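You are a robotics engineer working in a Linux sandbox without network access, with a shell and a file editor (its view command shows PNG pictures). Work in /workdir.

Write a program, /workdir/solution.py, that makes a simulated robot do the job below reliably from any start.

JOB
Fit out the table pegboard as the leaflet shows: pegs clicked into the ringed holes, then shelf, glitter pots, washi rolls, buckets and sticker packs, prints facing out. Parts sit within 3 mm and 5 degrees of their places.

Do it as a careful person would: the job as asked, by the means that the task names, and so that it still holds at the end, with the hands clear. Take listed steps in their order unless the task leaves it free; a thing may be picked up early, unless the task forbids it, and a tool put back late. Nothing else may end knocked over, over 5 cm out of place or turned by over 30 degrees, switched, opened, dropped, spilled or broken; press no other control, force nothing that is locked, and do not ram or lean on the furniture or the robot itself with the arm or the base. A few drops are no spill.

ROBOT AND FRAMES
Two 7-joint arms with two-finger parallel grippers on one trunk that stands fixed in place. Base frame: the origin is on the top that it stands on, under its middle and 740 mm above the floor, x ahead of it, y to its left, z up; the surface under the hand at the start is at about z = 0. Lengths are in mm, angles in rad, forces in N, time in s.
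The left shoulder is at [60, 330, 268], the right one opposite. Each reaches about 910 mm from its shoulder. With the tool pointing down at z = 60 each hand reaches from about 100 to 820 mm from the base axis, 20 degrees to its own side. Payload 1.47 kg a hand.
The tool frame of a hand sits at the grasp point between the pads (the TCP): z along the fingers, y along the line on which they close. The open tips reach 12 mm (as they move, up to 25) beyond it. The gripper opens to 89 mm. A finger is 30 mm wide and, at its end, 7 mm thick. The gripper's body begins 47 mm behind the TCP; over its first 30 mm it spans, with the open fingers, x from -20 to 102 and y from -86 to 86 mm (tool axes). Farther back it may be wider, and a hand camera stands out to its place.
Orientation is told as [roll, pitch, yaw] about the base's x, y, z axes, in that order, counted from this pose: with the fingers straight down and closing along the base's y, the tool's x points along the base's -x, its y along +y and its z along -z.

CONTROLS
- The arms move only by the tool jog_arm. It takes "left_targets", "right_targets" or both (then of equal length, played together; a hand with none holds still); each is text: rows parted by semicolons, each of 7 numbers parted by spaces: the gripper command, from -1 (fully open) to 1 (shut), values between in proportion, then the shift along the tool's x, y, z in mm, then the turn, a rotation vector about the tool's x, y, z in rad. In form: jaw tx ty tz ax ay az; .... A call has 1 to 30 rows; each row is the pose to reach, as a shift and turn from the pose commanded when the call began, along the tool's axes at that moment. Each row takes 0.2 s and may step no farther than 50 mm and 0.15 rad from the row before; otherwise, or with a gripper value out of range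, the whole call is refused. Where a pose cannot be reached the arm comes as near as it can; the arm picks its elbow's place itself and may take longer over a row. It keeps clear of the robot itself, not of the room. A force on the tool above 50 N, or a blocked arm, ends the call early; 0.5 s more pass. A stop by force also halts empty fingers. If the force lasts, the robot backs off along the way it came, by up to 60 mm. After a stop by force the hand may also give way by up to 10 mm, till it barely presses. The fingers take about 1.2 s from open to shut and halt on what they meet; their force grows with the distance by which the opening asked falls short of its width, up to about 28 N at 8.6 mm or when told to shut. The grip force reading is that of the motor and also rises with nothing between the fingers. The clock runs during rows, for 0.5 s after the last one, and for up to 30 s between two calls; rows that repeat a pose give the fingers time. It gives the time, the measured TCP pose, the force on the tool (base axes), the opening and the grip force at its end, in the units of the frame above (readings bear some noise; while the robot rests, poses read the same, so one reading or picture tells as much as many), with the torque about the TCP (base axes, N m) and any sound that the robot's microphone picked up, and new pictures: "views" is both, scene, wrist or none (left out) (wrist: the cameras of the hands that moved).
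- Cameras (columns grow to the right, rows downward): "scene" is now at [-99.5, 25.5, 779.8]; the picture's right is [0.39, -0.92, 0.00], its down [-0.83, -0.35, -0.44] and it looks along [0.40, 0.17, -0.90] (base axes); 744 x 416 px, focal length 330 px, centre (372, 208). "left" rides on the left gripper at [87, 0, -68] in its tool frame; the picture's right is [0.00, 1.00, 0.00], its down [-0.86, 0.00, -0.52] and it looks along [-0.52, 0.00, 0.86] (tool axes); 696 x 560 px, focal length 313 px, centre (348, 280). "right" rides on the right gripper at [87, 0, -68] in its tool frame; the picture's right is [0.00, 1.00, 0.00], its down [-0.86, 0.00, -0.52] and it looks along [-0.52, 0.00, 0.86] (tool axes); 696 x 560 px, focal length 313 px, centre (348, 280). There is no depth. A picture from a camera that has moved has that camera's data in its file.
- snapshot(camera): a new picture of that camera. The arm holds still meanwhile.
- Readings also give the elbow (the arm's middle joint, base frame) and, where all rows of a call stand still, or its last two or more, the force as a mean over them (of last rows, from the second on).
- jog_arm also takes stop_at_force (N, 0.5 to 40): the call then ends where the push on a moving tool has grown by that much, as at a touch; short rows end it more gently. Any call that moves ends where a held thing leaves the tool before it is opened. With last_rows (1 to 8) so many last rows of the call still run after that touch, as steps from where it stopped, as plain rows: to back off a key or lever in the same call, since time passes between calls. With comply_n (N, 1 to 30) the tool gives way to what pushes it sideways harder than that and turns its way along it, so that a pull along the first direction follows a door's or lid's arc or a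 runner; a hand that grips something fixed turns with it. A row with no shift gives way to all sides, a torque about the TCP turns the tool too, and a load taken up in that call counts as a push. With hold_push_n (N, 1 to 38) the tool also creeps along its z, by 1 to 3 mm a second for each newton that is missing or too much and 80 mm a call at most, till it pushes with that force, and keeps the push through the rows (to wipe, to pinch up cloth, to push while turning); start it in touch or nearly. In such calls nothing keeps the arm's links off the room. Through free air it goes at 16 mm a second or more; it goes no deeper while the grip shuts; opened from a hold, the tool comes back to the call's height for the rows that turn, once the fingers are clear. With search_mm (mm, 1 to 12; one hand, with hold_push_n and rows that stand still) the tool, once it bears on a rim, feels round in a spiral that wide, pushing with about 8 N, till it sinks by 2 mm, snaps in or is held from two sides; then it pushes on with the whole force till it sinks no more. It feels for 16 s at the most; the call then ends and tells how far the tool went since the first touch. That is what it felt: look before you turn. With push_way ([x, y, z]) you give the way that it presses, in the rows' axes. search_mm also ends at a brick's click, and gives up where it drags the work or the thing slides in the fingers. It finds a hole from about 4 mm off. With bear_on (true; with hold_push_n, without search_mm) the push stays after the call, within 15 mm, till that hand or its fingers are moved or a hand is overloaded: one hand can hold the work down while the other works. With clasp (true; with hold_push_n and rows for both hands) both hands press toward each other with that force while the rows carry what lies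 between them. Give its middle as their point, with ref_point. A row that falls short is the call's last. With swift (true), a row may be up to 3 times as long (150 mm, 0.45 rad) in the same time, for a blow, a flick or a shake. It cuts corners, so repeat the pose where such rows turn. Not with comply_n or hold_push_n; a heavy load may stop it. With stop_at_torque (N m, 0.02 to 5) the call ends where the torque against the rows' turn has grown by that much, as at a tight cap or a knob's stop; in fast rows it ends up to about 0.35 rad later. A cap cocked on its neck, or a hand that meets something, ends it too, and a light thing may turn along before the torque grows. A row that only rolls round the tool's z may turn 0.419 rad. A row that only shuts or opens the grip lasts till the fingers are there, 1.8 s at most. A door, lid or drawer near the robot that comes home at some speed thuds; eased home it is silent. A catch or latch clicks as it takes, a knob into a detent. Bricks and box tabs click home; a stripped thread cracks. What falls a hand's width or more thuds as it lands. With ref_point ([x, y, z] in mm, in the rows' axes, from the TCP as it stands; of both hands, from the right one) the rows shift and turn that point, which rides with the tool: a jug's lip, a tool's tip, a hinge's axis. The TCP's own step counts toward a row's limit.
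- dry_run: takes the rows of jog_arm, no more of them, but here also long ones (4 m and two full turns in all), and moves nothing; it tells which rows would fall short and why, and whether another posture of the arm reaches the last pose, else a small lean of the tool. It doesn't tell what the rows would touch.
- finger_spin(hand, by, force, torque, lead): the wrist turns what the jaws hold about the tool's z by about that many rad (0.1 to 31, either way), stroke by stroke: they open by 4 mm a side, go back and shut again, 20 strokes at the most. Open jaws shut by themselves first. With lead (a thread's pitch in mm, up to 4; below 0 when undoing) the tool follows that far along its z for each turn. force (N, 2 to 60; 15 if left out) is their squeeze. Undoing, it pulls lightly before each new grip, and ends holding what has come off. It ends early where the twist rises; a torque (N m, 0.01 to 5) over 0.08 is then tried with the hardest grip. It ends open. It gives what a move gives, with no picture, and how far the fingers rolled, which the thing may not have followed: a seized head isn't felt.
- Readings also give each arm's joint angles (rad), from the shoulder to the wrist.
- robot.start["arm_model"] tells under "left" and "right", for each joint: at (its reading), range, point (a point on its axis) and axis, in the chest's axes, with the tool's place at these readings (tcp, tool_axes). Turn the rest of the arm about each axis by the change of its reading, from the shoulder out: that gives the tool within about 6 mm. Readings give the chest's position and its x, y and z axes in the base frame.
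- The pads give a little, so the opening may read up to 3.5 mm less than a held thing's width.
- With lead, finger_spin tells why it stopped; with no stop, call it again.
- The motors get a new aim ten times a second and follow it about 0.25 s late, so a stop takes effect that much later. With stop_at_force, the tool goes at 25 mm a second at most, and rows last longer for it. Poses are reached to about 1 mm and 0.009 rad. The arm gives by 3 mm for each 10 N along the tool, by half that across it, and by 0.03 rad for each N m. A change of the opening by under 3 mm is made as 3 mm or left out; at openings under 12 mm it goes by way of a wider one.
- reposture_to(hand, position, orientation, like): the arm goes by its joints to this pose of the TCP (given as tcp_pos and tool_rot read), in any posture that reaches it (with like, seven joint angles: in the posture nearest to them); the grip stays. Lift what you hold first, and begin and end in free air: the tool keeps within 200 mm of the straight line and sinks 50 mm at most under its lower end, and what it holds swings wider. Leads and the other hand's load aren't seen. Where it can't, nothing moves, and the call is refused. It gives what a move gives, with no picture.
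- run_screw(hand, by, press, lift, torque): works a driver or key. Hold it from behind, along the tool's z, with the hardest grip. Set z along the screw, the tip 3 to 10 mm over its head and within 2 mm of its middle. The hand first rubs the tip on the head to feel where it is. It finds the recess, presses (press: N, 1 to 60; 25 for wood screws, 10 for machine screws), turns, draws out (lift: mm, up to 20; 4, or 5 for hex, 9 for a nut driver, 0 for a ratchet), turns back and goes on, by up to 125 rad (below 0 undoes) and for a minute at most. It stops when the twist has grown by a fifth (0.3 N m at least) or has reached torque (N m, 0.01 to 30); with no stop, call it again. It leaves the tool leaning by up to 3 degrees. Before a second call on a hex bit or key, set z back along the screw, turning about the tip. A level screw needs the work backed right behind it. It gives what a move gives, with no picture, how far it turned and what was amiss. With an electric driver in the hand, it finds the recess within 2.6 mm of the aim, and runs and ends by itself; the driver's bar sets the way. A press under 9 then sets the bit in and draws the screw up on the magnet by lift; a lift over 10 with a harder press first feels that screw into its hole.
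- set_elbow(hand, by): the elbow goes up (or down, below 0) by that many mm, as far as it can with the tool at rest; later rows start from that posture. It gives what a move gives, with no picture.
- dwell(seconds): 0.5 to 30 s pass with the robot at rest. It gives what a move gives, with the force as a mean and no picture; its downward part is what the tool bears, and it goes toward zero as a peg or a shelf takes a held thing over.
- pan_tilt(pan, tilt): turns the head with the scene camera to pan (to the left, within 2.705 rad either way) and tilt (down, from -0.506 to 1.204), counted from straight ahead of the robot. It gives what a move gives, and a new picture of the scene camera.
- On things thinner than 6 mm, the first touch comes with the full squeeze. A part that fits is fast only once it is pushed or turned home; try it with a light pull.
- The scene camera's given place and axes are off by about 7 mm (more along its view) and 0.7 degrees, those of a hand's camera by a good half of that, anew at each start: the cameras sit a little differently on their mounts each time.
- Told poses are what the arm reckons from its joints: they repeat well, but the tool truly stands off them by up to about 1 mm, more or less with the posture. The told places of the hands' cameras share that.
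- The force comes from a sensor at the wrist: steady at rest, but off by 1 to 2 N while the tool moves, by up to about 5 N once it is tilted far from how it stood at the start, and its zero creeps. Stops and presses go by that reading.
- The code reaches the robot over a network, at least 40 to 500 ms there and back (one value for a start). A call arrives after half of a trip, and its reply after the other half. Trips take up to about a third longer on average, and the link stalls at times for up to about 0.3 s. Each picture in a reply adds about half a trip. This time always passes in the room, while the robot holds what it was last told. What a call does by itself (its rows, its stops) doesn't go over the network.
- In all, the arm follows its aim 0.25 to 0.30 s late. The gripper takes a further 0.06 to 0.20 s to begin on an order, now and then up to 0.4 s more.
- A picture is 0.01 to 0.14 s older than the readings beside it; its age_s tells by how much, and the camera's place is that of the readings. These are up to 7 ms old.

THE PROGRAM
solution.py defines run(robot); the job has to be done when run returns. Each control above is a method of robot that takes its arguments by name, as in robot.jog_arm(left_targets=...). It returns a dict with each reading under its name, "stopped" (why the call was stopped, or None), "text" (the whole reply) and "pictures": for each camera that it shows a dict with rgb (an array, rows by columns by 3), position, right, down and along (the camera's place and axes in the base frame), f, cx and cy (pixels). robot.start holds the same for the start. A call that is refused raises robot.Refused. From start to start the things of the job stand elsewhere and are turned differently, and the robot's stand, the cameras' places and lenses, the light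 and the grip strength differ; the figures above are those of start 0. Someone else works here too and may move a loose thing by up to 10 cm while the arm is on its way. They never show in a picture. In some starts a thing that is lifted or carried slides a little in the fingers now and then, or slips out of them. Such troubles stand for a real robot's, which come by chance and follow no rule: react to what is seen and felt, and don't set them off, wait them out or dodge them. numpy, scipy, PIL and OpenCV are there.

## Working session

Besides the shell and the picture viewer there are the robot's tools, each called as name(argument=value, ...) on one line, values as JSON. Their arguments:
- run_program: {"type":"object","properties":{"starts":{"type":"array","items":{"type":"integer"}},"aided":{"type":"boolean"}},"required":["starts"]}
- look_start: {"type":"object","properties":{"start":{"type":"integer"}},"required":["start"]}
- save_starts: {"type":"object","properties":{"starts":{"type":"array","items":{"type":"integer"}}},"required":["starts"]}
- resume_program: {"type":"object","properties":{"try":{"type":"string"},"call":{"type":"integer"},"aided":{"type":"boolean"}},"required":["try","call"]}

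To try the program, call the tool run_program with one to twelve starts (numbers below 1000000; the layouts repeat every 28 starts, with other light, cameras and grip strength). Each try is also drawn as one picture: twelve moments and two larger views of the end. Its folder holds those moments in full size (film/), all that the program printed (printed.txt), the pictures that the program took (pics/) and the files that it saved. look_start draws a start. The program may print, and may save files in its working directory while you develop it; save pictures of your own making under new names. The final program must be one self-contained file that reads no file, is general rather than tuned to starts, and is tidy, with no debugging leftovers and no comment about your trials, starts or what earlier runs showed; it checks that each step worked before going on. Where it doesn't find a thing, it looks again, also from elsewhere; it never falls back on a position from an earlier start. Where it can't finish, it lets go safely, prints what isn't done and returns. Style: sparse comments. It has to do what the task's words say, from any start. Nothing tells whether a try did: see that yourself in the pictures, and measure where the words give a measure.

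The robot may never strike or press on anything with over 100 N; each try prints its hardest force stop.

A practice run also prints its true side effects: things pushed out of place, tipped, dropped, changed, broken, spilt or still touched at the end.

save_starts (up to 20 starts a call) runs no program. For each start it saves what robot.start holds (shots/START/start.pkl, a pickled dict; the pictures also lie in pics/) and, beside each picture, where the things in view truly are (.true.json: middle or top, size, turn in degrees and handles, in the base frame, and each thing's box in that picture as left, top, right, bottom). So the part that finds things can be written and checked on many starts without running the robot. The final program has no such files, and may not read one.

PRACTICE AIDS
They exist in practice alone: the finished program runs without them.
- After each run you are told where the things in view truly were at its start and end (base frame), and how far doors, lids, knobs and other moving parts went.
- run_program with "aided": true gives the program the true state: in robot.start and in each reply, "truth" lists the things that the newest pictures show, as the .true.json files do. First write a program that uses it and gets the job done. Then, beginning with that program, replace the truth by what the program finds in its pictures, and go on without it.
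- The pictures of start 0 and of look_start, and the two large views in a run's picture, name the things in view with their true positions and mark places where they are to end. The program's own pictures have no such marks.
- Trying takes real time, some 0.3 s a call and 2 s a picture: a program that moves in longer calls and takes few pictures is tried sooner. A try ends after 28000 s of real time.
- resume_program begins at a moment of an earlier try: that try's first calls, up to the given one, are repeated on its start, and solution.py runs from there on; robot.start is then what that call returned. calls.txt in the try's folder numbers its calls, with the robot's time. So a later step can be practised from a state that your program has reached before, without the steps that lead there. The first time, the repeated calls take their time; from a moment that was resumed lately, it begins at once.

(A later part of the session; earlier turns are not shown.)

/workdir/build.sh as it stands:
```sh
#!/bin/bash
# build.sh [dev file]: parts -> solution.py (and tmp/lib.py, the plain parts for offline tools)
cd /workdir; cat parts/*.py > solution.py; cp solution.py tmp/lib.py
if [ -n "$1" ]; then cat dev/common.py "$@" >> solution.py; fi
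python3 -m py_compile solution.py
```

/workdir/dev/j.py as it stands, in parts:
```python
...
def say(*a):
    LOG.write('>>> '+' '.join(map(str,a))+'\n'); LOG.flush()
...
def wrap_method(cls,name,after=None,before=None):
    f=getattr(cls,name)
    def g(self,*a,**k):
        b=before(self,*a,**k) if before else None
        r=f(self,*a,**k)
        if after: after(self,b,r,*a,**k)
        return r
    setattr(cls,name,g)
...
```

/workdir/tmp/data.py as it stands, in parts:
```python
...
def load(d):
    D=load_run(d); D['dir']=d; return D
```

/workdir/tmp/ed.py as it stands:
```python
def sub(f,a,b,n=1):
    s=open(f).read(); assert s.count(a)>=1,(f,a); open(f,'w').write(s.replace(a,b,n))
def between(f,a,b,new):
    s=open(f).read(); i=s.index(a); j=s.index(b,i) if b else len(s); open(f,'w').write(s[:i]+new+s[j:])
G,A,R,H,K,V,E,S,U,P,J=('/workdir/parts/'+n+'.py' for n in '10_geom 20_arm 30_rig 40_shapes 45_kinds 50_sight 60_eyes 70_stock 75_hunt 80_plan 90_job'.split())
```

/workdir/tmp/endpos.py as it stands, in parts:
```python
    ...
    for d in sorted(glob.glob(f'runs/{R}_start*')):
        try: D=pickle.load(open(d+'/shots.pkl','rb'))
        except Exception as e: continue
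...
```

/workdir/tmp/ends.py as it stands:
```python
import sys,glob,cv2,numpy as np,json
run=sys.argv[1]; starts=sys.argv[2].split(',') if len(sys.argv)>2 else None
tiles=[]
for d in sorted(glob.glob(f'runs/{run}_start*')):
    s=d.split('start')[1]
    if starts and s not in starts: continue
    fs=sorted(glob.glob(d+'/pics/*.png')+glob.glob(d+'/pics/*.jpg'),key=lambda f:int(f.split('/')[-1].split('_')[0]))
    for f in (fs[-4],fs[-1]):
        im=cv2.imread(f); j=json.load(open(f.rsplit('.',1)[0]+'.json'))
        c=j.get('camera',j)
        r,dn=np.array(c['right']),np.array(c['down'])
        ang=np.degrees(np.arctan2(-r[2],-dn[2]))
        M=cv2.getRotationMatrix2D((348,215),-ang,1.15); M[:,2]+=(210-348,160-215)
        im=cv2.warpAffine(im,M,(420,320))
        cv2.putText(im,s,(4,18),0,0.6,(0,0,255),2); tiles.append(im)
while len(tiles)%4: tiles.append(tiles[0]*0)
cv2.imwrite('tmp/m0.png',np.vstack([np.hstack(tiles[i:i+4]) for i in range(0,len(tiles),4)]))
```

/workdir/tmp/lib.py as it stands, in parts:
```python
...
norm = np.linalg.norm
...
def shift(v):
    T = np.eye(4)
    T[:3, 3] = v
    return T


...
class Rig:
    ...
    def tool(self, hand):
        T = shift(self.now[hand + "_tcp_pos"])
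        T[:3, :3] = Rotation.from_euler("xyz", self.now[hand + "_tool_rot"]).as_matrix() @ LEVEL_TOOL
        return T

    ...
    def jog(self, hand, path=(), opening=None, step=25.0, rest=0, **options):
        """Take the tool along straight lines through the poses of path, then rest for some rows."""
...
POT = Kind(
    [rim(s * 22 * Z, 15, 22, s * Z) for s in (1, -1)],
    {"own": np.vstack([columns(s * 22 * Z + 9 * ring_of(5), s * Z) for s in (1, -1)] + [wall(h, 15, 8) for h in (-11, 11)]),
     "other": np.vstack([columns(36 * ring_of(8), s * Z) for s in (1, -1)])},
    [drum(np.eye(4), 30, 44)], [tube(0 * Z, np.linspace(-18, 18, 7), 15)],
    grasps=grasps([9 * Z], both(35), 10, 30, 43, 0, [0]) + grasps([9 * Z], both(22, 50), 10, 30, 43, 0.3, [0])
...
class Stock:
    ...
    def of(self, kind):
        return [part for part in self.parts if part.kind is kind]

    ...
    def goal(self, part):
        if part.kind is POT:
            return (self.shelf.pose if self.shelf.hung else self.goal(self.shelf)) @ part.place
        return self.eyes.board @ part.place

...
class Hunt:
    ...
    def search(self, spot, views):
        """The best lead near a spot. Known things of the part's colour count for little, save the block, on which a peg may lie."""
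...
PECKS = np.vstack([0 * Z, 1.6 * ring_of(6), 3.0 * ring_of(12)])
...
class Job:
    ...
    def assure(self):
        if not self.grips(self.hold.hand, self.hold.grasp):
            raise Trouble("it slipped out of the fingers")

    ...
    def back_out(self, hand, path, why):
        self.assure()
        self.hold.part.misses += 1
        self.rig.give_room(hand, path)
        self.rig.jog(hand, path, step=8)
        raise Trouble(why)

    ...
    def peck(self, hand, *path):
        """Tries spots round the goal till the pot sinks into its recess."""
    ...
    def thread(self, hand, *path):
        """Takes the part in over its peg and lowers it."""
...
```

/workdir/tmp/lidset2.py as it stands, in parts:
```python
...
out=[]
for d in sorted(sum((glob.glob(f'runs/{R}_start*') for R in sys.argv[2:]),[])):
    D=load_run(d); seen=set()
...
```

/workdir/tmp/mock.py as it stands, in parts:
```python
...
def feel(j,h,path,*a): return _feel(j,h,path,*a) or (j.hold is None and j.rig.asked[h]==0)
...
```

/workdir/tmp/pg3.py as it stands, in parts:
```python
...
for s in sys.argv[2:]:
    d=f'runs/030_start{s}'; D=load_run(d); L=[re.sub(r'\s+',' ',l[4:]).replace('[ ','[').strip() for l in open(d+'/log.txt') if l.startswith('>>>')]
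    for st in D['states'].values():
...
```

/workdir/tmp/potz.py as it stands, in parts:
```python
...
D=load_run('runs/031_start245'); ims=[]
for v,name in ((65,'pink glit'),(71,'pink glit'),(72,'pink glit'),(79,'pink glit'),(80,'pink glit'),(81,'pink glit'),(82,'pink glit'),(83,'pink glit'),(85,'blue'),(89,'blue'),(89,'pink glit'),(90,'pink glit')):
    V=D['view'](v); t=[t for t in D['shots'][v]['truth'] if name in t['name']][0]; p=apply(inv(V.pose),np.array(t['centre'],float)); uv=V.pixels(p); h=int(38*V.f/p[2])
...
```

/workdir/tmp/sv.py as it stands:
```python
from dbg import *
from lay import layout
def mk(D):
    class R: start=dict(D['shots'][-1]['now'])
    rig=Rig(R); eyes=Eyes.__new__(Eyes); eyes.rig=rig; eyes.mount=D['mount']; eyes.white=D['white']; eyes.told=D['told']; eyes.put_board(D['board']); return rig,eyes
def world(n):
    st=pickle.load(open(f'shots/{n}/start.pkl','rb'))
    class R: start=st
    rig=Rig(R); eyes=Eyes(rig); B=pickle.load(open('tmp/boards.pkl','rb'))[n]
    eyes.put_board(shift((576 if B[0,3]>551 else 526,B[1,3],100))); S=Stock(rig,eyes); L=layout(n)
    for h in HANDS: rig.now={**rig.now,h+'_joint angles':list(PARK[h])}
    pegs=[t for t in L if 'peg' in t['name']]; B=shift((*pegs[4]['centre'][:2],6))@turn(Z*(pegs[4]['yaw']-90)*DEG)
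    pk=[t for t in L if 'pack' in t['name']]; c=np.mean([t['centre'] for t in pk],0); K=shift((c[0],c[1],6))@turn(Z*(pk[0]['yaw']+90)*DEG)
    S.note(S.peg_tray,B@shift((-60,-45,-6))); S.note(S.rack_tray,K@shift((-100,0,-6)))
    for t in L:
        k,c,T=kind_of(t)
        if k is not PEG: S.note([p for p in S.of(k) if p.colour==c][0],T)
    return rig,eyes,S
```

```bash
cd /workdir && cat dev/j.py | cut -c1-240
```

```text
VERBOSE=False
import traceback as _tb, os as _os
def true_of(rig,part,near):
    key={PEG:'peg',POT:str(part.colour)+' glitter',ROLL:str(part.colour)+' dotted',BUCKET:str(part.colour)+' mini',PACK:part.name.split()[0]+' sticker',SHELF:'shelf'}.get(part.kind,'zzz')
    ts=[t for t in getattr(rig,'truths',[]) if key in t['name']]
    return min(ts,key=lambda t:norm(np.array(t['centre'])-near[:3,3])) if ts else None
def vs(rig,part,pose):
    if pose is None: return 'nopose'
    t=true_of(rig,part,pose)
    return 'no truth' if not t else '-' if part.kind is PEG and norm(pose[:3,3]-t['centre'])>25 else f"est-true {(pose[:3,3]-t['centre']).round(1)} yaw {t['yaw']:.0f} tilt {t['tilt']}"
def say(*a):
    LOG.write('>>> '+' '.join(map(str,a))+'\n'); LOG.flush()
ATTRS=('pose','last_seen','socket','fallen','hung','done','misses','mends','searches','shifts','troubles','doubted')
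def state(job):
    s=job.stock
    return dict(calls=job.rig.calls,mount=dict(job.eyes.mount),white=dict(job.eyes.white),sightings=list(job.eyes.sightings),board=job.eyes.board,told=job.eyes.told,asked=dict(job.rig.asked),
        failed=list(job.planner.failed),things=[{a:getattr(t,a) for a in ATTRS} for t in [*s.trays,*s.parts]],
        hold=job.hold and (job.hold.hand,job.hold.part.name,tuple(job.hold.grasp)))
STATES={}
def restore(job,st):
    s=job.stock; e=job.eyes; e.mount=st['mount']; e.white=st['white']; e.told=st['told']; e.sightings=st['sightings']; e.put_board(st['board']); job.rig.asked=st['asked']; job.planner.failed=st['failed']
    for t,d in zip([*s.trays,*s.parts],st['things']): t.__dict__.update(d)
    for t,d in zip([*s.trays,*s.parts],st['things']): s.note(t,d['pose'])
    if st['hold']: job.keep(st['hold'][0],[p for p in s.parts if p.name==st['hold'][1]][0],Grasp(*st['hold'][2]))
def wrap_method(cls,name,after=None,before=None):
    f=getattr(cls,name)
    def g(self,*a,**k):
        b=before(self,*a,**k) if before else None
        r=f(self,*a,**k)
        if after: after(self,b,r,*a,**k)
        return r
    setattr(cls,name,g)
def six(T): return np.r_[T[:3,3],rotvec_of(T)/DEG].round(1)
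def mark(views,**k):
    for v in views: SHOTS[v.n].setdefault('marks',[]).append({**k,'views':[u.n for u in views],'poses':[u.pose for u in views]})
def vn(views): return 'v'+','.join(f'{v.n}{v.camera[0]}' for v in views)
LAST=[0]
_relocate=relocate
def relocate(*a,**k):
    r=_relocate(*a,**k); LAST[0]=r[0]; return r
_locate=locate
def locate(*a,**k):
    r=_locate(*a,**k); LAST[0]=r[0][0] if r else 0; return r
def lk(j,p,pose,v): return likeness(p.kind,p.colour,pose[None],v,True,j.stock.hiders(p))[0]
wrap_method(Stock,'confirm',before=lambda s,p,v:p.pose,after=lambda s,b,r,p,v:(say(f'  confirm {vn(v)} {r} L{LAST[0]:.2f} moved',(p.pose[:3,3]-b[:3,3]).round(1),vs(s.rig,p,p.pose)),mark(v,what='confirm',name=p.name,pose=p.pose,prior=b)))
wrap_method(Stock,'find',before=lambda s,t,*a:t.pose,after=lambda s,b,r,t,v,*a:(say(f'  find {t.name} {vn(v)} {r} L{LAST[0]:.2f}',None if t.pose is None else six(t.pose),'was',None if b is None else b[:3,3].round(),vs(s.rig,t,t.pose)),r and
wrap_method(Stock,'seek',before=lambda s,t:say(f'  SEEK {t.name} #{s.rig.calls} fallen {t.fallen} near',t.last_seen))
wrap_method(Job,'measure',before=lambda j,v,e:(j.hold.grasp.pose,inv(e)@j.held_pose()),after=lambda j,b,r,v,e:(say(f'  measure {vn(v)} L{lk(j,j.hold.part,inv(e)@j.held_pose(),v):.2f} slide',six(inv(j.hold.grasp.pose)@b[0])[[0,2,4]] if 0 els
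wrap_method(Job,'slid',after=lambda j,b,r,v,e:(say(f'  slid {vn([v])} {r} L{LAST[0]:.2f} arm',(apply(e,j.held_pose()[:3,3])-j.held_pose()[:3,3]).round(1),vs(j.rig,j.hold.part,inv(e)@j.held_pose())),mark([v],what='slid',name=j.hold.part.name
wrap_method(Job,'peck',before=lambda j,h,*g:j.rig.calls,after=lambda j,b,r,h,*g:say('  peck',(j.rig.calls-b-2)//2,(j.rig.tool(h)[:3,3]-g[-1][:3,3]).round(1),j.rig.force(h)))
wrap_method(Job,'check',before=lambda j,p,v:p.pose,after=lambda j,b,r,p,v:(say(f'  check {p.name} {vn(v)} {r} L{LAST[0]:.2f} done {p.done} off',np.r_[(p.pose-j.stock.goal(p))[:3,3],rotvec_of(p.pose@inv(j.stock.goal(p)))/DEG].round(1),vs(j.r
wrap_method(Job,'feel',after=lambda j,b,r,h,path,*a:r and say(f'  feel stopped #{j.rig.calls}',str(j.rig.now['stopped'])[:70],(j.rig.tool(h)[:3,3]-path[-1][:3,3]).round(1),j.rig.force(h)))
wrap_method(Job,'seat',before=lambda j,*a:j.rig.clicks,after=lambda j,b,r,h,_,g:say('  seat',j.rig.clicks-b,(j.rig.tool(h)[:3,3]-g[:3,3]).round(1),j.rig.force(h)))
wrap_method(Job,'press',after=lambda j,b,r,p,pl:say('  press',p.done,p.hung))
def _adv(j,p):
    STATES[j.rig.calls]=state(j); return _time.process_time()
wrap_method(Job,'advance',before=_adv)
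gi=lambda p,g:next((f'{n}{i}' for n,l in (('g',p.kind.grasps),('p',p.kind.pinches)) for i,x in enumerate(l) if x is g),'?')
def hs(H,l): return f"{l.merit:.2f}"+(f" {l.pose[:3,3].round()} {vs(H.stock.rig,H.part,l.pose)}" if l.merit else '')
wrap_method(Hunt,'search',after=lambda H,b,l,spot,v:say(f'   search {spot[:2].round()} {vn(v)}',hs(H,l)))
wrap_method(Hunt,'verify',after=lambda H,b,r,spot:say(f'   verify {r.merit:.2f}',None if r.pose is None else six(r.pose)))
wrap_method(Hunt,'run',before=lambda H:(_time.process_time(),H.stock.rig.now['time']),after=lambda H,b,r:say(f"   hunt cpu {_time.process_time()-b[0]:.0f} t {H.stock.rig.now['time']-b[1]:.0f} found {r is not None}"))
def _poses(s,*a): return {t.name:t.pose for t in (*s.trays,*s.parts) if t.socket is None}
def _rev(s,b,r,v,*a):
    for t in (*s.trays,*s.parts):
        p=b.get(t.name)
        if p is not None and t.pose is not None and gap(p,t.kind.aligned(t.pose,p) if t in s.parts else t.pose)[0]>3: say(f'  review {t.name} {vn(v)} moved',(t.pose-p)[:3,3].round(),vs(s.rig,t,t.pose))
wrap_method(Stock,'review',before=_poses,after=_rev)
for _n in ('pick','mend','press'): wrap_method(Job,_n,before=lambda j,p,pl,_n=_n:say(f"{_n} {p.name} t{j.rig.now['time']:.0f} #{j.rig.calls} {pl.hand} cost {pl.cost:.1f} {gi(p,pl.grasp)}"))
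for _n in ('place','hand_over','set_down'): wrap_method(Job,_n,before=lambda j,m,_n=_n:say(f" {_n} t{j.rig.now['time']:.0f} #{j.rig.calls} cost {m.cost:.1f}"))
_init=Trouble.__init__
def _tr(self,*a):
    _init(self,*a); say('  !trouble',str(a[0])[:150],_tb.extract_stack()[-2].name)
Trouble.__init__=_tr
wrap_method(Job,'recover',before=lambda j:j.hold,after=lambda j,b,r:b and not j.hold and say(f'  DROP {b.part.name} #{j.rig.calls} at',b.part.last_seen.round(),'hung',b.part.hung))
wrap_method(Stock,'survey',after=lambda s,b,r:say('survey',s.rig.now['time'],s.eyes.board[:3,3],[t.name for t in s.missing()]))
wrap_method(Job,'inspect',before=lambda j:say(f"inspect t{j.rig.now['time']:.0f} #{j.rig.calls}"))
JOBS=[]
wrap_method(Job,'__init__',after=lambda j,b,r,robot:JOBS.append(j))
if 'RESUME' in globals():
    def _i(self,rig): self.rig=rig
    Eyes.__init__=_i
    def _s(self):
        job=JOBS[0]; job.rig.calls=RESUME['calls']; job.rig.call('dwell',seconds=0.5); restore(job,RESUME)
        if job.hold: job.work_on(job.hold.part,False)
    Stock.survey=_s
_run=run
def run(robot):
    try: _run(robot)
    except Exception: print(_tb.format_exc()[-1200:]); say(_tb.format_exc())
    finally:
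        j=JOBS[0]; say('END',j.rig.now['time'],'cpu',round(_time.process_time()),'rss',__import__('resource').getrusage(0).ru_maxrss//1024,'board',j.eyes.board[:3,3].round(1),[p.name for p in j.stock.parts if not p.done]); dump(j.eyes,state
wrap_method(Rig,'connect',before=lambda r,*a:_time.process_time(),after=lambda r,b,w,h,g,l,t:(w is None or _time.process_time()-b>6) and say(f'  connect {h} leeway {l} ok {w is not None} cpu {_time.process_time()-b:.0f}'))
CAP=3600
def _cap(j,p):
    if j.rig.now['time']>CAP: raise RuntimeError('time cap')
wrap_method(Job,'advance',before=_cap)

wrap_method(Job,'slide',before=lambda j,p,m:(say(f"slide {p.name} t{j.rig.now['time']:.0f} #{j.rig.calls} {m.hand} cost {m.cost:.1f} from",p.pose[:3,3].round(),'by',(m.path[2]-m.path[1])[:3,3].round(),'tool z',m.path[1][:3,2].round(2),vs(j.

_le=lid_evidence; LE={}
def lid_evidence(v,*a):
    LE[v.n]=r=_le(v,*a); return r
wrap_method(Stock,'orient',before=lambda s,p:LE.clear() or p.pose,after=lambda s,b,r,p:say(f'  orient {p.name}',{k:round(float(v),1) for k,v in LE.items()},'axis',p.pose[:3,2].round(2),'flipped',b[:3,2]@p.pose[:3,2]<0,vs(s.rig,p,p.pose)))
```

```bash
cd /workdir && sed -n '100,135p;166,186p' parts/45_kinds.py; cat dev/lids2.py; cat > tmp/pot.py <<'EOF'
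import sys,glob,re,pickle,numpy as np
sys.path.insert(0,'tmp'); from lib import *
np.set_printoptions(suppress=True,precision=1,linewidth=190,sign=' ')
for R in sys.argv[1:]:
  for d in sorted(glob.glob(f'runs/{R}_start*')):
    D=pickle.load(open(d+'/shots.pkl','rb')); b=D['board'][:3,3]; face=round((b[0]-575)/50)*50+575; yc=round((b[1]-30)/50)*50+30
    T={}; hist=[]
    for s in D['shots']:
        for t in s['truth'] or []:
            T[t['name']]=t
            if 'shelf' in t['name'] and abs(t['centre'][2]-248)<1.5 and abs(t['centre'][0]-face+32)<5:
                k=(int(t['centre'][0]-face+32),int(t['centre'][1]-yc-140),int(t['yaw']%180-90))
                if not hist or hist[-1]!=k: hist.append(k)
    L=[l for l in open(d+'/log.txt') if l.startswith('>>>')]
    pk=[(re.search(r'peck (\d+) (\[.*?\])',l).groups(),re.search(r'est-true (\[.*?\])',L[i-1] if 'measure' in L[i-1] else L[i-2])) for i,l in enumerate(L) if ' peck ' in l]
    print(d[-3:],'board',(b-(face,yc,100))[:2],'shelf',hist[-5:],'pots',[tuple(int(v) for v in np.array(t['centre'][:2])-(face-32,yc+140+o)) for k,o in(('gold',60),('pink glit',0),('blue',-60)) for n,t in T.items() if k in n])
    print('      ',[(a[0],a[1].replace(' ',',').replace(',,',',').replace('[,','['),e and e.group(1).replace(' ',',').replace(',,',',').replace('[,','[')) for a,e in pk])
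EOF
timeout 300 python tmp/pot.py 031 033
```

```text
    pinches=pinches([z * Z for z in both(0, 18, 35)], (4, 0.5), 12, 20, 0, [0], ON_SIDE)
    + pinches([y * Y for y in both(0, 11, 15)], (3.5, -1), 85, 89, 2.5, [90], ON_SIDE, (0,)) + grasps([30 * Z], [0], 10, 12, 28, MAKESHIFT, [0]),
    twins=ROUND, rests=[], spacing=5, sure=0.63, falls=[ON_SIDE] * 9 + [UPRIGHT],
    stands=resting(6, ON_SIDE, 4, 180), entry=[(-52, 0, 0)], lift=95)
PRESSES = [g for tilt in (0, *both(12, 22)) for g in grasps([42.5 * Z], [tilt], 0, 0, 0, abs(tilt) / 15, [0])]

POT = Kind(
    [rim(s * 22 * Z, 15, 22, s * Z) for s in (1, -1)],
    {"own": np.vstack([columns(s * 22 * Z + 9 * ring_of(5), s * Z) for s in (1, -1)] + [wall(h, 15, 8) for h in (-11, 11)]),
     "other": np.vstack([columns(36 * ring_of(8), s * Z) for s in (1, -1)])},
    [drum(np.eye(4), 30, 44)], [tube(0 * Z, np.linspace(-18, 18, 7), 15)],
    grasps=grasps([9 * Z], both(35), 10, 30, 43, 0, [0]) + grasps([9 * Z], both(22, 50), 10, 30, 43, 0.3, [0])
    + grasps([8 * Z], both(62), 6, 30, 43, 2, [0]),
    pinches=pinches([z * Z for z in both(0, 14)], (8, 1), 30, 40, axes=ON_SIDE)
    + pinches([14 * Z], (6, 0), 30, 40, 0, [0], UPRIGHT, (0,)) + pinches([-14 * Z], (6, 0), 30, 40, 1.5, [0], OVER, (0,))
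    + pinches([y * Y for y in both(0, 12)], (6, -5), 44, 55, 0.5, both(90), ON_SIDE, (0,))
    + grasps([-8 * Z], both(62), 6, 30, 43, MAKESHIFT, [0], OVER) + grasps([-9 * Z], both(50), 10, 30, 43, MAKESHIFT, [0], OVER),
    twins=spins(24), rests=resting(22), stands=resting(22) + resting(22, OVER) + resting(15, ON_SIDE, 8), falls=[ON_SIDE, ON_SIDE, UPRIGHT],
    lean=shift(0.7 * Y), entry=[(-25, 0, 40), (0, 0, 12)], lift=60)
POT_SEAM = np.array([[15 * heading(a * DEG) + z * Z for a in range(-50, 51, 2)] for z in np.arange(8.5, 14.1, 0.5)])
POT_END = np.array([[(x / 2, y / 2, 22) for x in range(-18, 19)] for y in range(-18, 19)])

ROLL = Kind(
    [rim(s * 7.5 * Z, r, n, s * Z, r > 20) for s in (1, -1) for r, n in ((22, 24), (16.8, 16), (14.5, 16))],
    {"own": np.vstack([columns(s * 7.5 * Z + 19.3 * ring_of(10), s * Z) for s in (1, -1)] + [wall(0, 22, 10)]),
     "core": np.vstack([columns(s * 7.5 * Z + 15.7 * ring_of(12), s * Z) for s in (1, -1)]),
     "other": np.vstack([columns(34 * ring_of(8), s * Z) for s in (1, -1)])},
    [drum(np.eye(4), 44, 15)], [tube(0 * Z, (-3, 3), 22)],
    grasps=[g for tilts, bite, cost in (([0], 4.5, 0), (both(12), 3, 0.1), (both(24), 0.5, 0.8), ([-55], 8, 3))
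            for g in grasps([0 * Z], tilts, bite, 44, 56, cost, [0])] + grasps([7 * X, -7 * X], [0], 4.5, 44, 56, 0.8, [0]),
    pinches=pinches([0 * Z], (5, -2), 44, 53, 0, [0]) + pinches([0 * Z], (7,), 44, 54, 0, [0], ON_SIDE, both(0, 22, 42))
    + pinches([0 * Z], (-6,), 15, 27, 0.5, [90], ON_SIDE, (0,)),
    twins=ROUND, rests=resting(7.5), spacing=3.5, falls=[ON_SIDE, UPRIGHT],
    entry=[(-54, 0, 8.5), (0, 0, 6)], lift=55)

BUCKET = Kind(
    lean=shift((0, -0.7, 41.5)) @ turn(X * 12.5 * DEG) @ shift(-41.5 * Z), entry=[(-58, 0, 2.5), (0, 0, 2.5)], lift=45)

SHELF = Kind(
    [cuboid((190, 54, 15), (0, 0, 4))] + [rim((x, 0, 11.5), 16, 20, wall=False) for x in (-60, 0, 60)]
    + [edge((x, -27, -11.5), (x, 27, -11.5), -Z, -Z, 6) for x in both(81, 88)],
    {"own": np.vstack([points_on(both(30, 86), (-19, 0, 19), [11.5], Z), points_on((-60, 0, 60), both(22), [11.5], Z),
                       points_on(both(0, 30, 60), (-19, 0, 19), [-3.5], -Z)] + [points_on(both(20, 55, 85), [27 * s], [4], s * Y) for s in (1, -1)]),
     "other": np.vstack([points_on(xs, ys, [4], s * Z) for xs, ys in ((both(0, 70), both(44)), (both(112), both(12))) for s in (1, -1)])},
    [box(shift(4 * Z), (190, 54, 15))] + [box(shift((x, 0, -7.5)), (10, 54, 8)) for x in both(83)],
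    grasps=grasps([(x, 0, 4) for x in both(42)], [0, *both(18, 34)], 4.5, 54, 70)
    + grasps([(x, 0, 4) for x in both(42)], [0, *both(12)], 3, 54, 70, 2, axes=OVER)
    + [g._replace(cost=abs(t) / 50 + abs(x) / 60) for x in (0, *both(30)) for t in (0, *both(18, 36, 52))
       for g in grasps([(x, 16, 4)], [t], 11, 15, 34, axes=turn(-X * np.pi / 2))]
    + grasps([(x, 16, 4) for x in both(30)], both(0, 12), 3, 15, 30, 3, axes=turn(-X * np.pi / 2)),
    pinches=[g for axes in (UPRIGHT, OVER) for g in pinches([(x, 0, 4) for x in both(0, 30, 60, 85)], (5, -2), 54, 65, 0, [0], axes, (0, 22, 42))],
    twins=spins(2), rests=resting(11.5, yaws=18, period=180), spacing=10, sure=0.67,
    stands=resting(11.5, yaws=6, period=180) + resting(11.5, OVER, 4, 180) + resting(27, turn(X * np.pi / 2), 4, 180),
    falls=[UPRIGHT, UPRIGHT, OVER, turn(X * np.pi / 2)],
    lean=shift(0.5 * Y), entry=[(-60, 0, 18), (0, 0, 12)], lift=60)



_R=[None]; DROPS={}; CHOSEN=[]
def _plan(j,b,r,robot):
    _R[0]=R=np.random.default_rng(int(abs(robot.start['pictures']['scene']['f']*1e4+robot.start['pictures']['scene']['position'][0]*1e3))%2**31)
    st=j.stock; CHOSEN.extend([*st.shelf.needs,st.shelf,*st.of(POT)])
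    for p,n in zip(st.of(POT),R.permutation(3)): DROPS[p.name]=int(n)
    say('DROPS',DROPS)
wrap_method(Job,'__init__',after=_plan)
_work=Job.work_on
Job.work_on=lambda j,p,a:_work(j,p,a) if p in CHOSEN else None
_fo=Job.fit_out
def _fit(j):
    _fo(j)
    if getattr(j,'second',0):
        for p in j.stock.parts: p.done=p.done or p not in CHOSEN
        for p in j.stock.of(POT): say('FINAL',p.name,p.done,vs(j.rig,p,p.pose))
    j.second=1
Job.fit_out=_fit
_jog=Rig.jog
def _open(j):
    h=j.hold.hand; asked=j.rig.asked[h]; _jog(j.rig,h,opening=j.hold.grasp.gape+25,rest=5); _jog(j.rig,h,opening=asked,rest=5)
    raise Trouble('dev drop')
def _dropjog(self,hand,path=(),opening=None,step=25.0,rest=0,**o):
    j=JOBS[0]
    if j.hold and j.hold.hand==hand and DROPS.get(j.hold.part.name) in (0,1) and step==STRIDE+5:
        DROPS.pop(j.hold.part.name); k=int((.3+.7*_R[0].random())*len(path))+1
        _jog(self,hand,path[:k],step=step); _open(j)
    return _jog(self,hand,path,opening,step,rest,**o)
Rig.jog=_dropjog
CAP=2600
_put=Job.put_on
def _dropput(j,path):
    how=DROPS.pop(j.hold.part.name,None)
    if how is None: return _put(j,path)
    h=j.hold.hand; _jog(j.rig,h,[shift(-X*_R[0].uniform(5,50))@j.rig.tool(h)]); _open(j)
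Job.put_on=_dropput
237 board [ 0.5 -0.7] shelf [(2, 0, -1), (1, 0, -1)] pots [(2, -1), (1, -1), (1, 0)]
       [('1', '[0.1,-0.2,0.,]', '[0.4,-0.6,0.1]'), ('1', '[0.2,0.3,-0.4]', '[1.2,0.3,-0.5]'), ('1', '[0.6,-0.1,1.2]', '[0.5,-0.8,0.6]')]
239 board [-0.1  0.1] shelf [(1, 0, 0)] pots [(0, -1), (1, 0), (0, -1)]
       [('1', '[0.1,-0.7,-0.2]', '[1.1,-0.2,-1.1]'), ('1', '[0.,0.4,0.1]', '[0.5,0.7,-0.1]'), ('1', '[0.1,-0.2,-0.6]', '[1.8,-0.1,-1.1]')]
240 board [ 0.8 -0. ] shelf [(2, 0, 0), (1, 0, 0)] pots [(2, 0), (1, 0), (1, 0)]
       [('1', '[0.2,0.1,0.2]', '[1.8,-0.5,0.3]'), ('1', '[0.7,0.,1.7]', '[0.6,-0.3,0.7]'), ('1', '[0.4,0.4,-0.2]', '[0.4,-0.8,-0.1]')]
242 board [-0.2 -0.4] shelf [(0, 0, 0), (1, 0, 0)] pots [(1, 0), (1, 0), (1, 0)]
       [('1', '[0.4,0.1,-0.6]', '[-1.1,-1.1,-0.3]'), ('1', '[0.1,0.5,-0.6]', '[-1.4,-1.8,-1.2]'), ('1', '[-0.,,0.6,-0.9]', '[-0.8,-0.7,-0.7]')]
243 board [ 0.8 -0.7] shelf [(1, 0, 0)] pots [(1, 0), (0, 1), (1, 0)]
       [('1', '[0.3,-0.1,0.5]', '[1.5,-1.1,0.6]'), ('1', '[0.4,-0.1,0.8]', '[1.3,-1.,,0.2]'), ('1', '[0.4,0.3,0.6]', '[1.3,-0.4,0.6]')]
245 board [ 0.1 -0.8] shelf [(2, 0, 0)] pots [(2, -1), (2, -1), (1, -1)]
       [('1', '[-0.1,0.1,0.1]', '[0.2,-0.1,-0.4]'), ('1', '[0.4,-0.2,-0.9]', '[0.5,-0.9,-0.8]'), ('1', '[0.8,0.1,0.3]', '[0.5,0.1,-0.3]')]
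247 board [-0.5  0.7] shelf [(1, 0, 0)] pots [(1, 0), (0, 0), (1, 0)]
       [('1', '[0.5,-0.,-0.4]', '[0.2,0.2,-0.5]'), ('1', '[-0.1,-0.,,0.5]', '[0.3,0.5,0.6]'), ('1', '[0.2,0.1,0.,]', '[-0.1,0.8,0.7]')]
248 board [-0.7  1.4] shelf [(1, 1, 0), (0, 1, 0)] pots [(0, 2), (0, 2), (-1, 2)]
       [('1', '[-0.3,0.3,0.2]', '[0.3,0.8,1.1]'), ('1', '[0.2,0.6,-1.1]', '[0.3,1.6,0.1]'), ('1', '[-0.1,0.5,0.4]', '[0.2,-0.1,0.1]')]
250 board [-0.1 -1.6] shelf [(2, 0, 0), (2, -1, 0)] pots [(2, -1), (2, -1), (1, -1)]
       [('1', '[-0.2,0.8,-0.1]', '[0.8,-0.6,0.2]'), ('1', '[0.8,0.,-0.2]', '[0.3,-1.5,1.,]'), ('1', '[-0.2,-0.4,0.7]', '[0.5,-0.8,0.8]')]
252 board [-0.   0.4] shelf [(1, 1, 0), (2, 1, -1)] pots [(3, 2), (1, 1), (2, 0)]
       [('3', '[-0.4,1.3,-1.8]', '[-1.3,0.5,-1.1]'), ('1', '[0.2,-0.1,0.9]', '[0.,0.1,0.2]'), ('1', '[0.4,-0.3,1.4]', '[-0.6,0.7,0.7]')]
263 board [ 0.8 -0.6] shelf [(0, -1, 0)] pots [(0, -1), (-1, -1), (-1, -1)]
       [('1', '[-0.5,0.5,-1.3]', '[1.5,-0.6,-1.2]'), ('1', '[0.,0.3,0.6]', '[0.3,0.6,-0.3]'), ('1', '[-0.3,0.1,0.,]', '[1.4,-0.3,0.3]')]
264 board [ 0.2 -0.4] shelf [(1, 0, 0), (1, 1, 0)] pots [(1, 0), (1, 1), (171, 54)]
       [('1', '[0.1,0.3,-0.3]', '[0.2,0.2,-1.2]'), ('1', '[-0.1,-0.3,0.,]', '[0.5,-1.,,0.5]')]
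265 board [-1.2  1. ] shelf [(1, 1, 0), (1, 0, 0), (0, 0, 0)] pots [(0, 1), (0, 0), (1, 0)]
       [('1', '[0.,,0.8,-1.5]', '[-0.,,0.5,-0.6]'), ('1', '[-0.2,-0.,-2.1]', '[-1.3,0.5,-1.6]'), ('1', '[0.3,0.4,-1.1]', '[-1.2,0.6,-0.6]')]
266 board [-0.9  0.5] shelf [(1, 1, 0), (1, 0, 0)] pots [(2, 1), (1, 0), (-548, -88)]
       [('1', '[0.2,-0.3,-0.7]', '[-1.5,0.2,-1.,]'), ('1', '[-0.4,-0.3,-0.2]', '[-1.1,0.3,-0.2]')]
267 board [-1.   0.5] shelf [(1, -1, 0), (0, -2, -1)] pots [(1, -2), (1, -2), (-1, -3)]
       [('1', '[0.1,-0.5,-1.8]', '[-0.6,0.2,-0.9]'), ('1', '[0.4,-0.2,0.4]', '[-0.6,0.4,0.7]'), ('1', '[-0.5,0.1,0.5]', '[0.5,1.7,0.8]')]
268 board [ 0.5 -0.8] shelf [(0, 0, 0), (0, -1, 0), (0, 0, 0)] pots [(-1, -2), (0, 0), (0, -2)]
       [('1', '[0.2,-0.1,0.5]', '[1.4,1.5,1.1]'), ('1', '[-0.,,0.3,-0.7]', '[0.3,-0.5,-0.8]'), ('1', '[0.1,-0.6,-0.1]', '[0.4,-0.5,-0.3]')]
269 board [ 0.2  0.1] shelf [(1, 0, 0), (1, 0, -1), (0, 0, -1)] pots [(1, -1), (1, 0), (0, -1)]
       [('1', '[-0.1,-0.4,-1.6]', '[0.3,-0.6,-0.9]'), ('1', '[0.2,0.2,-0.6]', '[0.6,-0.4,0.2]'), ('1', '[-0.2,-1.,-0.9]', '[-0.1,0.2,-0.9]')]
270 board [-0.6  0.6] shelf [(1, 1, 0)] pots [(0, 2), (2, 1), (2, 1)]
       [('1', '[-0.1,0.2,-1.8]', '[-0.2,0.9,-1.5]'), ('1', '[0.4,0.2,1.,]', '[-0.6,0.6,0.9]'), ('1', '[-0.4,0.2,-0.5]', '[0.2,0.1,-0.6]')]
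271 board [-0.2  0.4] shelf [(1, 1, 0)] pots [(1, 1), (185, 73), (2, 2)]
       [('1', '[0.,-0.5,-0.7]', '[0.1,0.7,0.1]'), ('1', '[0.5,0.2,-0.9]', '[0.4,0.2,-0.7]')]
272 board [-1.1  0.7] shelf [(1, 0, 0)] pots [(2, 0), (1, 0), (1, 0)]
       [('1', '[-0.2,-0.3,-0.7]', '[-2.1,-0.4,0.2]'), ('1', '[-0.,-0.5,-0.1]', '[-0.2,0.8,-0.3]'), ('1', '[0.1,-0.7,0.4]', '[-0.1,1.,-0.3]')]
```

```bash
cd /workdir && for d in runs/03[13]_start*; do grep -h '^>>>   check shelf' $d/log.txt | head -1 | cut -c18-140; done; echo; grep -h '^>>>   check .* pot' runs/031_start*/log.txt | awk 'NR%6<3' | cut -c12-140 | head -18
```

```text
 v45r,46l True L0.73 done True off [ 0.5 -0.4 -0.6  0.1  0.3 -0.7] est-true [-0.9 -1.  -0.2] yaw -91 tilt 0
 v41r,42l True L0.87 done True off [ 1.4 -0.3 -0.9  0.1  0.8  0.4] est-true [ 0.3 -0.1 -0.3] yaw -90 tilt 0
 v49r,50l True L0.83 done True off [ 0.9 -0.7 -0.7 -0.2  0.5 -0.3] est-true [-0.4 -0.7 -0. ] yaw -90 tilt 0
 v41l,42r True L0.75 done True off [ 0.3 -0.9 -0.8 -0.1  0.3  0. ] est-true [-0.3 -1.3 -0.1] yaw 90 tilt 0
 v49l,50r True L0.75 done True off [ 0.5 -0.8 -0.5  0.1  1.2  0.3] est-true [ 0.2 -1.6  0.1] yaw -90 tilt 0
 v57r,58l True L0.83 done True off [ 2.  -0.  -0.7  0.2  0.4 -0.1] est-true [ 0.1 -0.8 -0.3] yaw -90 tilt 0
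 v39r,40l True L0.81 done True off [ 1.1 -0.3 -0.6  0.  -0.   0.1] est-true [-0.4  0.4  0.1] yaw -90 tilt 0
 v53l,54r True L0.71 done True off [ 0.9  0.5 -0.6  0.1  0.2  0.1] est-true [-0.8  0.8  0. ] yaw -90 tilt 0
 v53l,54r True L0.63 done True off [ 1.8 -0.4 -0.5 -0.1 -0.1  0.1] est-true [-0.2 -2.   0.6] yaw 90 tilt 0
 v49r,50l True L0.72 done True off [ 1.5  0.8 -0.6 -0.1  0.3 -0.1] est-true [ 0.1  0.2 -0. ] yaw -90 tilt 0
 v23r,24l True L0.75 done True off [ 0.6 -0.1 -0.8 -0.2 -0.4 -0.3] est-true [ 1.3  0.2 -0.6] yaw 90 tilt 1
 v22r,23l True L0.86 done True off [ 0.6  0.2 -0.6  0.1  0.4 -0.1] est-true [-0.4 -0.4 -0. ] yaw 90 tilt 0
 v20r,21l True L0.79 done True off [ 1.2  0.1 -0.3  0.   0.2  0.3] est-true [-0.9 -0.   0.5] yaw -90 tilt 0
 v23r,24l True L0.85 done True off [ 1.5  1.2 -0.8  0.1  0.8  0. ] est-true [-0.7  0.5 -0.5] yaw 90 tilt 0
 v21r,22l True L0.79 done True off [ 0.6 -0.6 -0.3 -0.  -0.2 -0.5] est-true [-1.1  0.9  0.2] yaw -90 tilt 0
 v21r,22l True L0.85 done True off [ 0.3  0.2 -0.7  0.   0.3  0.1] est-true [ 0.4 -0.6 -0.2] yaw -90 tilt 0
 v29r,30l True L0.78 done True off [ 0.6 -0.4 -0.7 -0.1  0.3 -0.5] est-true [-0.3 -0.7 -0. ] yaw 90 tilt 0
 v21l,22r True L0.76 done True off [ 1.1  0.6 -0.7 -0.1 -0.2  0.4] est-true [-0.1 -0.1 -0.2] yaw 90 tilt 0
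 v31l,32r True L0.77 done True off [ 1.   1.  -0.6  0.1  0.2  0.3] est-true [-0.4  0.7  0.5] yaw -90 tilt 0
 v21l,22r True L0.85 done True off [ 0.9 -0.3 -0.7 -0.1  0.3  0.3] est-true [-0.8  0.4 -0.3] yaw 90 tilt 0

 gold pot v51l,52r True L0.48 done True off [ 0.2 -0.7 -0.5 -1.5 -1.3 -0. ] est-true [-0.2 -0.3 -0.1] yaw 146 tilt 1
 pink pot v57l,58r True L0.60 done True off [ 0.  -0.3 -0.5 -0.5 -0.8 -0. ] est-true [-0.3 -0.9 -0.5] yaw -177 tilt 1
 blue pot v107l,108l True L0.50 done True off [-0.4  0.6  0.1  0.8  0.6  0. ] est-true [-0.6 -0.4 -0.6] yaw -161 tilt 1
 gold pot v47l,48r True L0.43 done True off [-2.  -0.8  0.   0.   0.3 -0. ] est-true [-0.8  0.1  0.3] yaw 124 tilt 1
 pink pot v53l,54r True L0.52 done True off [-0.4  0.  -0.4  0.2 -0.5  0. ] est-true [-0.3  0.  -0.2] yaw 123 tilt 1
 blue pot v103l,104l True L0.50 done True off [-0.7  0.6 -0.1  1.4  1.1  0. ] est-true [-0.4  1.6  0. ] yaw -116 tilt 1
 gold pot v54l,55r True L0.44 done True off [ 0.2 -0.2 -0.6 -0.  -1.   0. ] est-true [ 0.9 -0.6 -0.3] yaw -13 tilt 1
 pink pot v60l,61r True L0.49 done True off [-0.5 -0.2 -0.5  0.2 -0.9  0. ] est-true [ 0.5 -0.5 -0.5] yaw -117 tilt 2
 blue pot v113l,114l True L0.48 done True off [-1.5 -0.   0.1 -0.3  0.7 -0. ] est-true [-0.5 -0.5 -0.4] yaw -50 tilt 2
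 gold pot v47r,48l True L0.41 done True off [-0.3  0.6 -1.1  1.9  0.2 -0. ] est-true [-1.6 -0.7 -0.6] yaw 123 tilt 2
 pink pot v53r,54l True L0.44 done True off [ 0.2 -0.3  0.1 -1.   0.3  0. ] est-true [-1.1 -1.9  0.3] yaw 71 tilt 2
 blue pot v118l,119l True L0.53 done True off [ 1.6 -0.3  0.   0.7 -0.   0. ] est-true [ 0.7 -1.  -0.5] yaw -11 tilt 2
 gold pot v55l,56r True L0.49 done True off [ 0.4  0.3 -0.8  0.5 -2.1 -0. ] est-true [ 1.  -1.  -0.1] yaw 90 tilt 1
 pink pot v61l,62r True L0.53 done True off [-1.5  0.5 -0.2  0.1 -1.  -0. ] est-true [-0.2 -1.2  0.2] yaw 79 tilt 1
 blue pot v112l,113l True L0.48 done True off [ 0.9 -0.3  0.1 -0.  -0.3 -0. ] est-true [ 1.  -1.1 -0.3] yaw 142 tilt 2
 gold pot v63l,64r True L0.45 done True off [-0.2 -1.2  0.5 -2.2  0.8  0. ] est-true [-0.8 -1.6  0.7] yaw 35 tilt 1
 pink pot v83l,84r True L0.52 done True off [ 0.  -1.2 -1.1 -0.3 -1.2  0. ] est-true [-0.4 -0.8 -0.3] yaw 151 tilt 178
 blue pot v133l,134l True L0.57 done True off [ 0.7 -0.7 -0.2 -0.5 -1.2 -0. ] est-true [ 1.1 -0.6  0.2] yaw 145 tilt 2
```

```bash
cd /workdir && cat > tmp/e.py <<'EOF'
from ed import *
between(J,'    def peck(self','    def thread(self','''    def peck(self, hand, *path):
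        """Tries spots round the goal till the pot sinks into its recess; in there, it makes up for how far the shelf is off."""
        rig, stock, pot, (*entry, goal), heights = self.rig, self.stock, self.hold.part, path, []
        stray = 0.75 * np.clip((stock.goal(stock.shelf) @ pot.place - stock.goal(pot))[:3, 3], -3, 3) * (1, 1, 0)

        def lower(offset, rise=10):
            aim, raised = shift(offset) @ goal, shift(rise * Z) @ rig.tool(hand)
            rig.jog(hand, [raised, shift((raised - aim)[2, 3] * Z) @ aim], step=4, rest=1)
            rig.jog(hand, [shift(-10 * Z) @ aim], step=2, rest=1, stop_at_force=2.5)
            self.assure()
            return (rig.tool(hand) - goal)[2, 3]

        for offset in PECKS if not self.feel(hand, entry) else ():
            heights.append(lower(offset))
            deepest, sunk = PECKS[np.argmin(heights)], max(heights) - 7
            if heights[0] < 2.5 or heights[-1] < sunk or heights[-1] > min(heights) + 7 and lower(deepest) < sunk:
                if norm(stray) > 0.6:
                    lower(deepest + stray, 3)
                return
        self.back_out(hand, [shift(20 * Z) @ rig.tool(hand)], "the recess was not found")

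''')
EOF
cd tmp && python e.py && cd .. && cat > dev/pots.py <<'EOF'

CHOSEN=[]
def _plan(j,b,r,robot):
    st=j.stock; CHOSEN.extend([*st.shelf.needs,st.shelf,*st.of(POT)])
wrap_method(Job,'__init__',after=_plan)
_work=Job.work_on
Job.work_on=lambda j,p,a:_work(j,p,a) if p in CHOSEN else None
_fo=Job.fit_out
def _fit(j):
    _fo(j)
    if getattr(j,'second',0):
        for p in j.stock.parts: p.done=p.done or p not in CHOSEN
    j.second=1
Job.fit_out=_fit
CAP=1800
EOF
cat >> dev/j.py <<'EOF'
wrap_method(Job,'peck',before=lambda j,*a:say('  stray',(j.stock.goal(j.stock.shelf)@j.hold.part.place-j.stock.goal(j.hold.part))[:3,3].round(1)))
EOF
./build.sh dev/j.py dev/pots.py && export OMP_NUM_THREADS=1 && timeout 500 python tmp/mock.py 4 'peg 1,gold pot,shelf' 2>&1 | tail -1; grep -c Traceback tmp/mock/log.txt; grep '^>>>' tmp/mock/log.txt | grep 'stray\|peck' | head -3
```

```text
Not done: blue pot (what it rests on is not in place).
0
>>>   stray [-0.3  0.  -0. ]
>>>   peck 1 [ -0.  -0. -10.] [0 0 0]
>>>   stray [-0.   0.1 -0. ]
```

```bash
cd /workdir && ./build.sh dev/j.py
```

```text
(no output)
```

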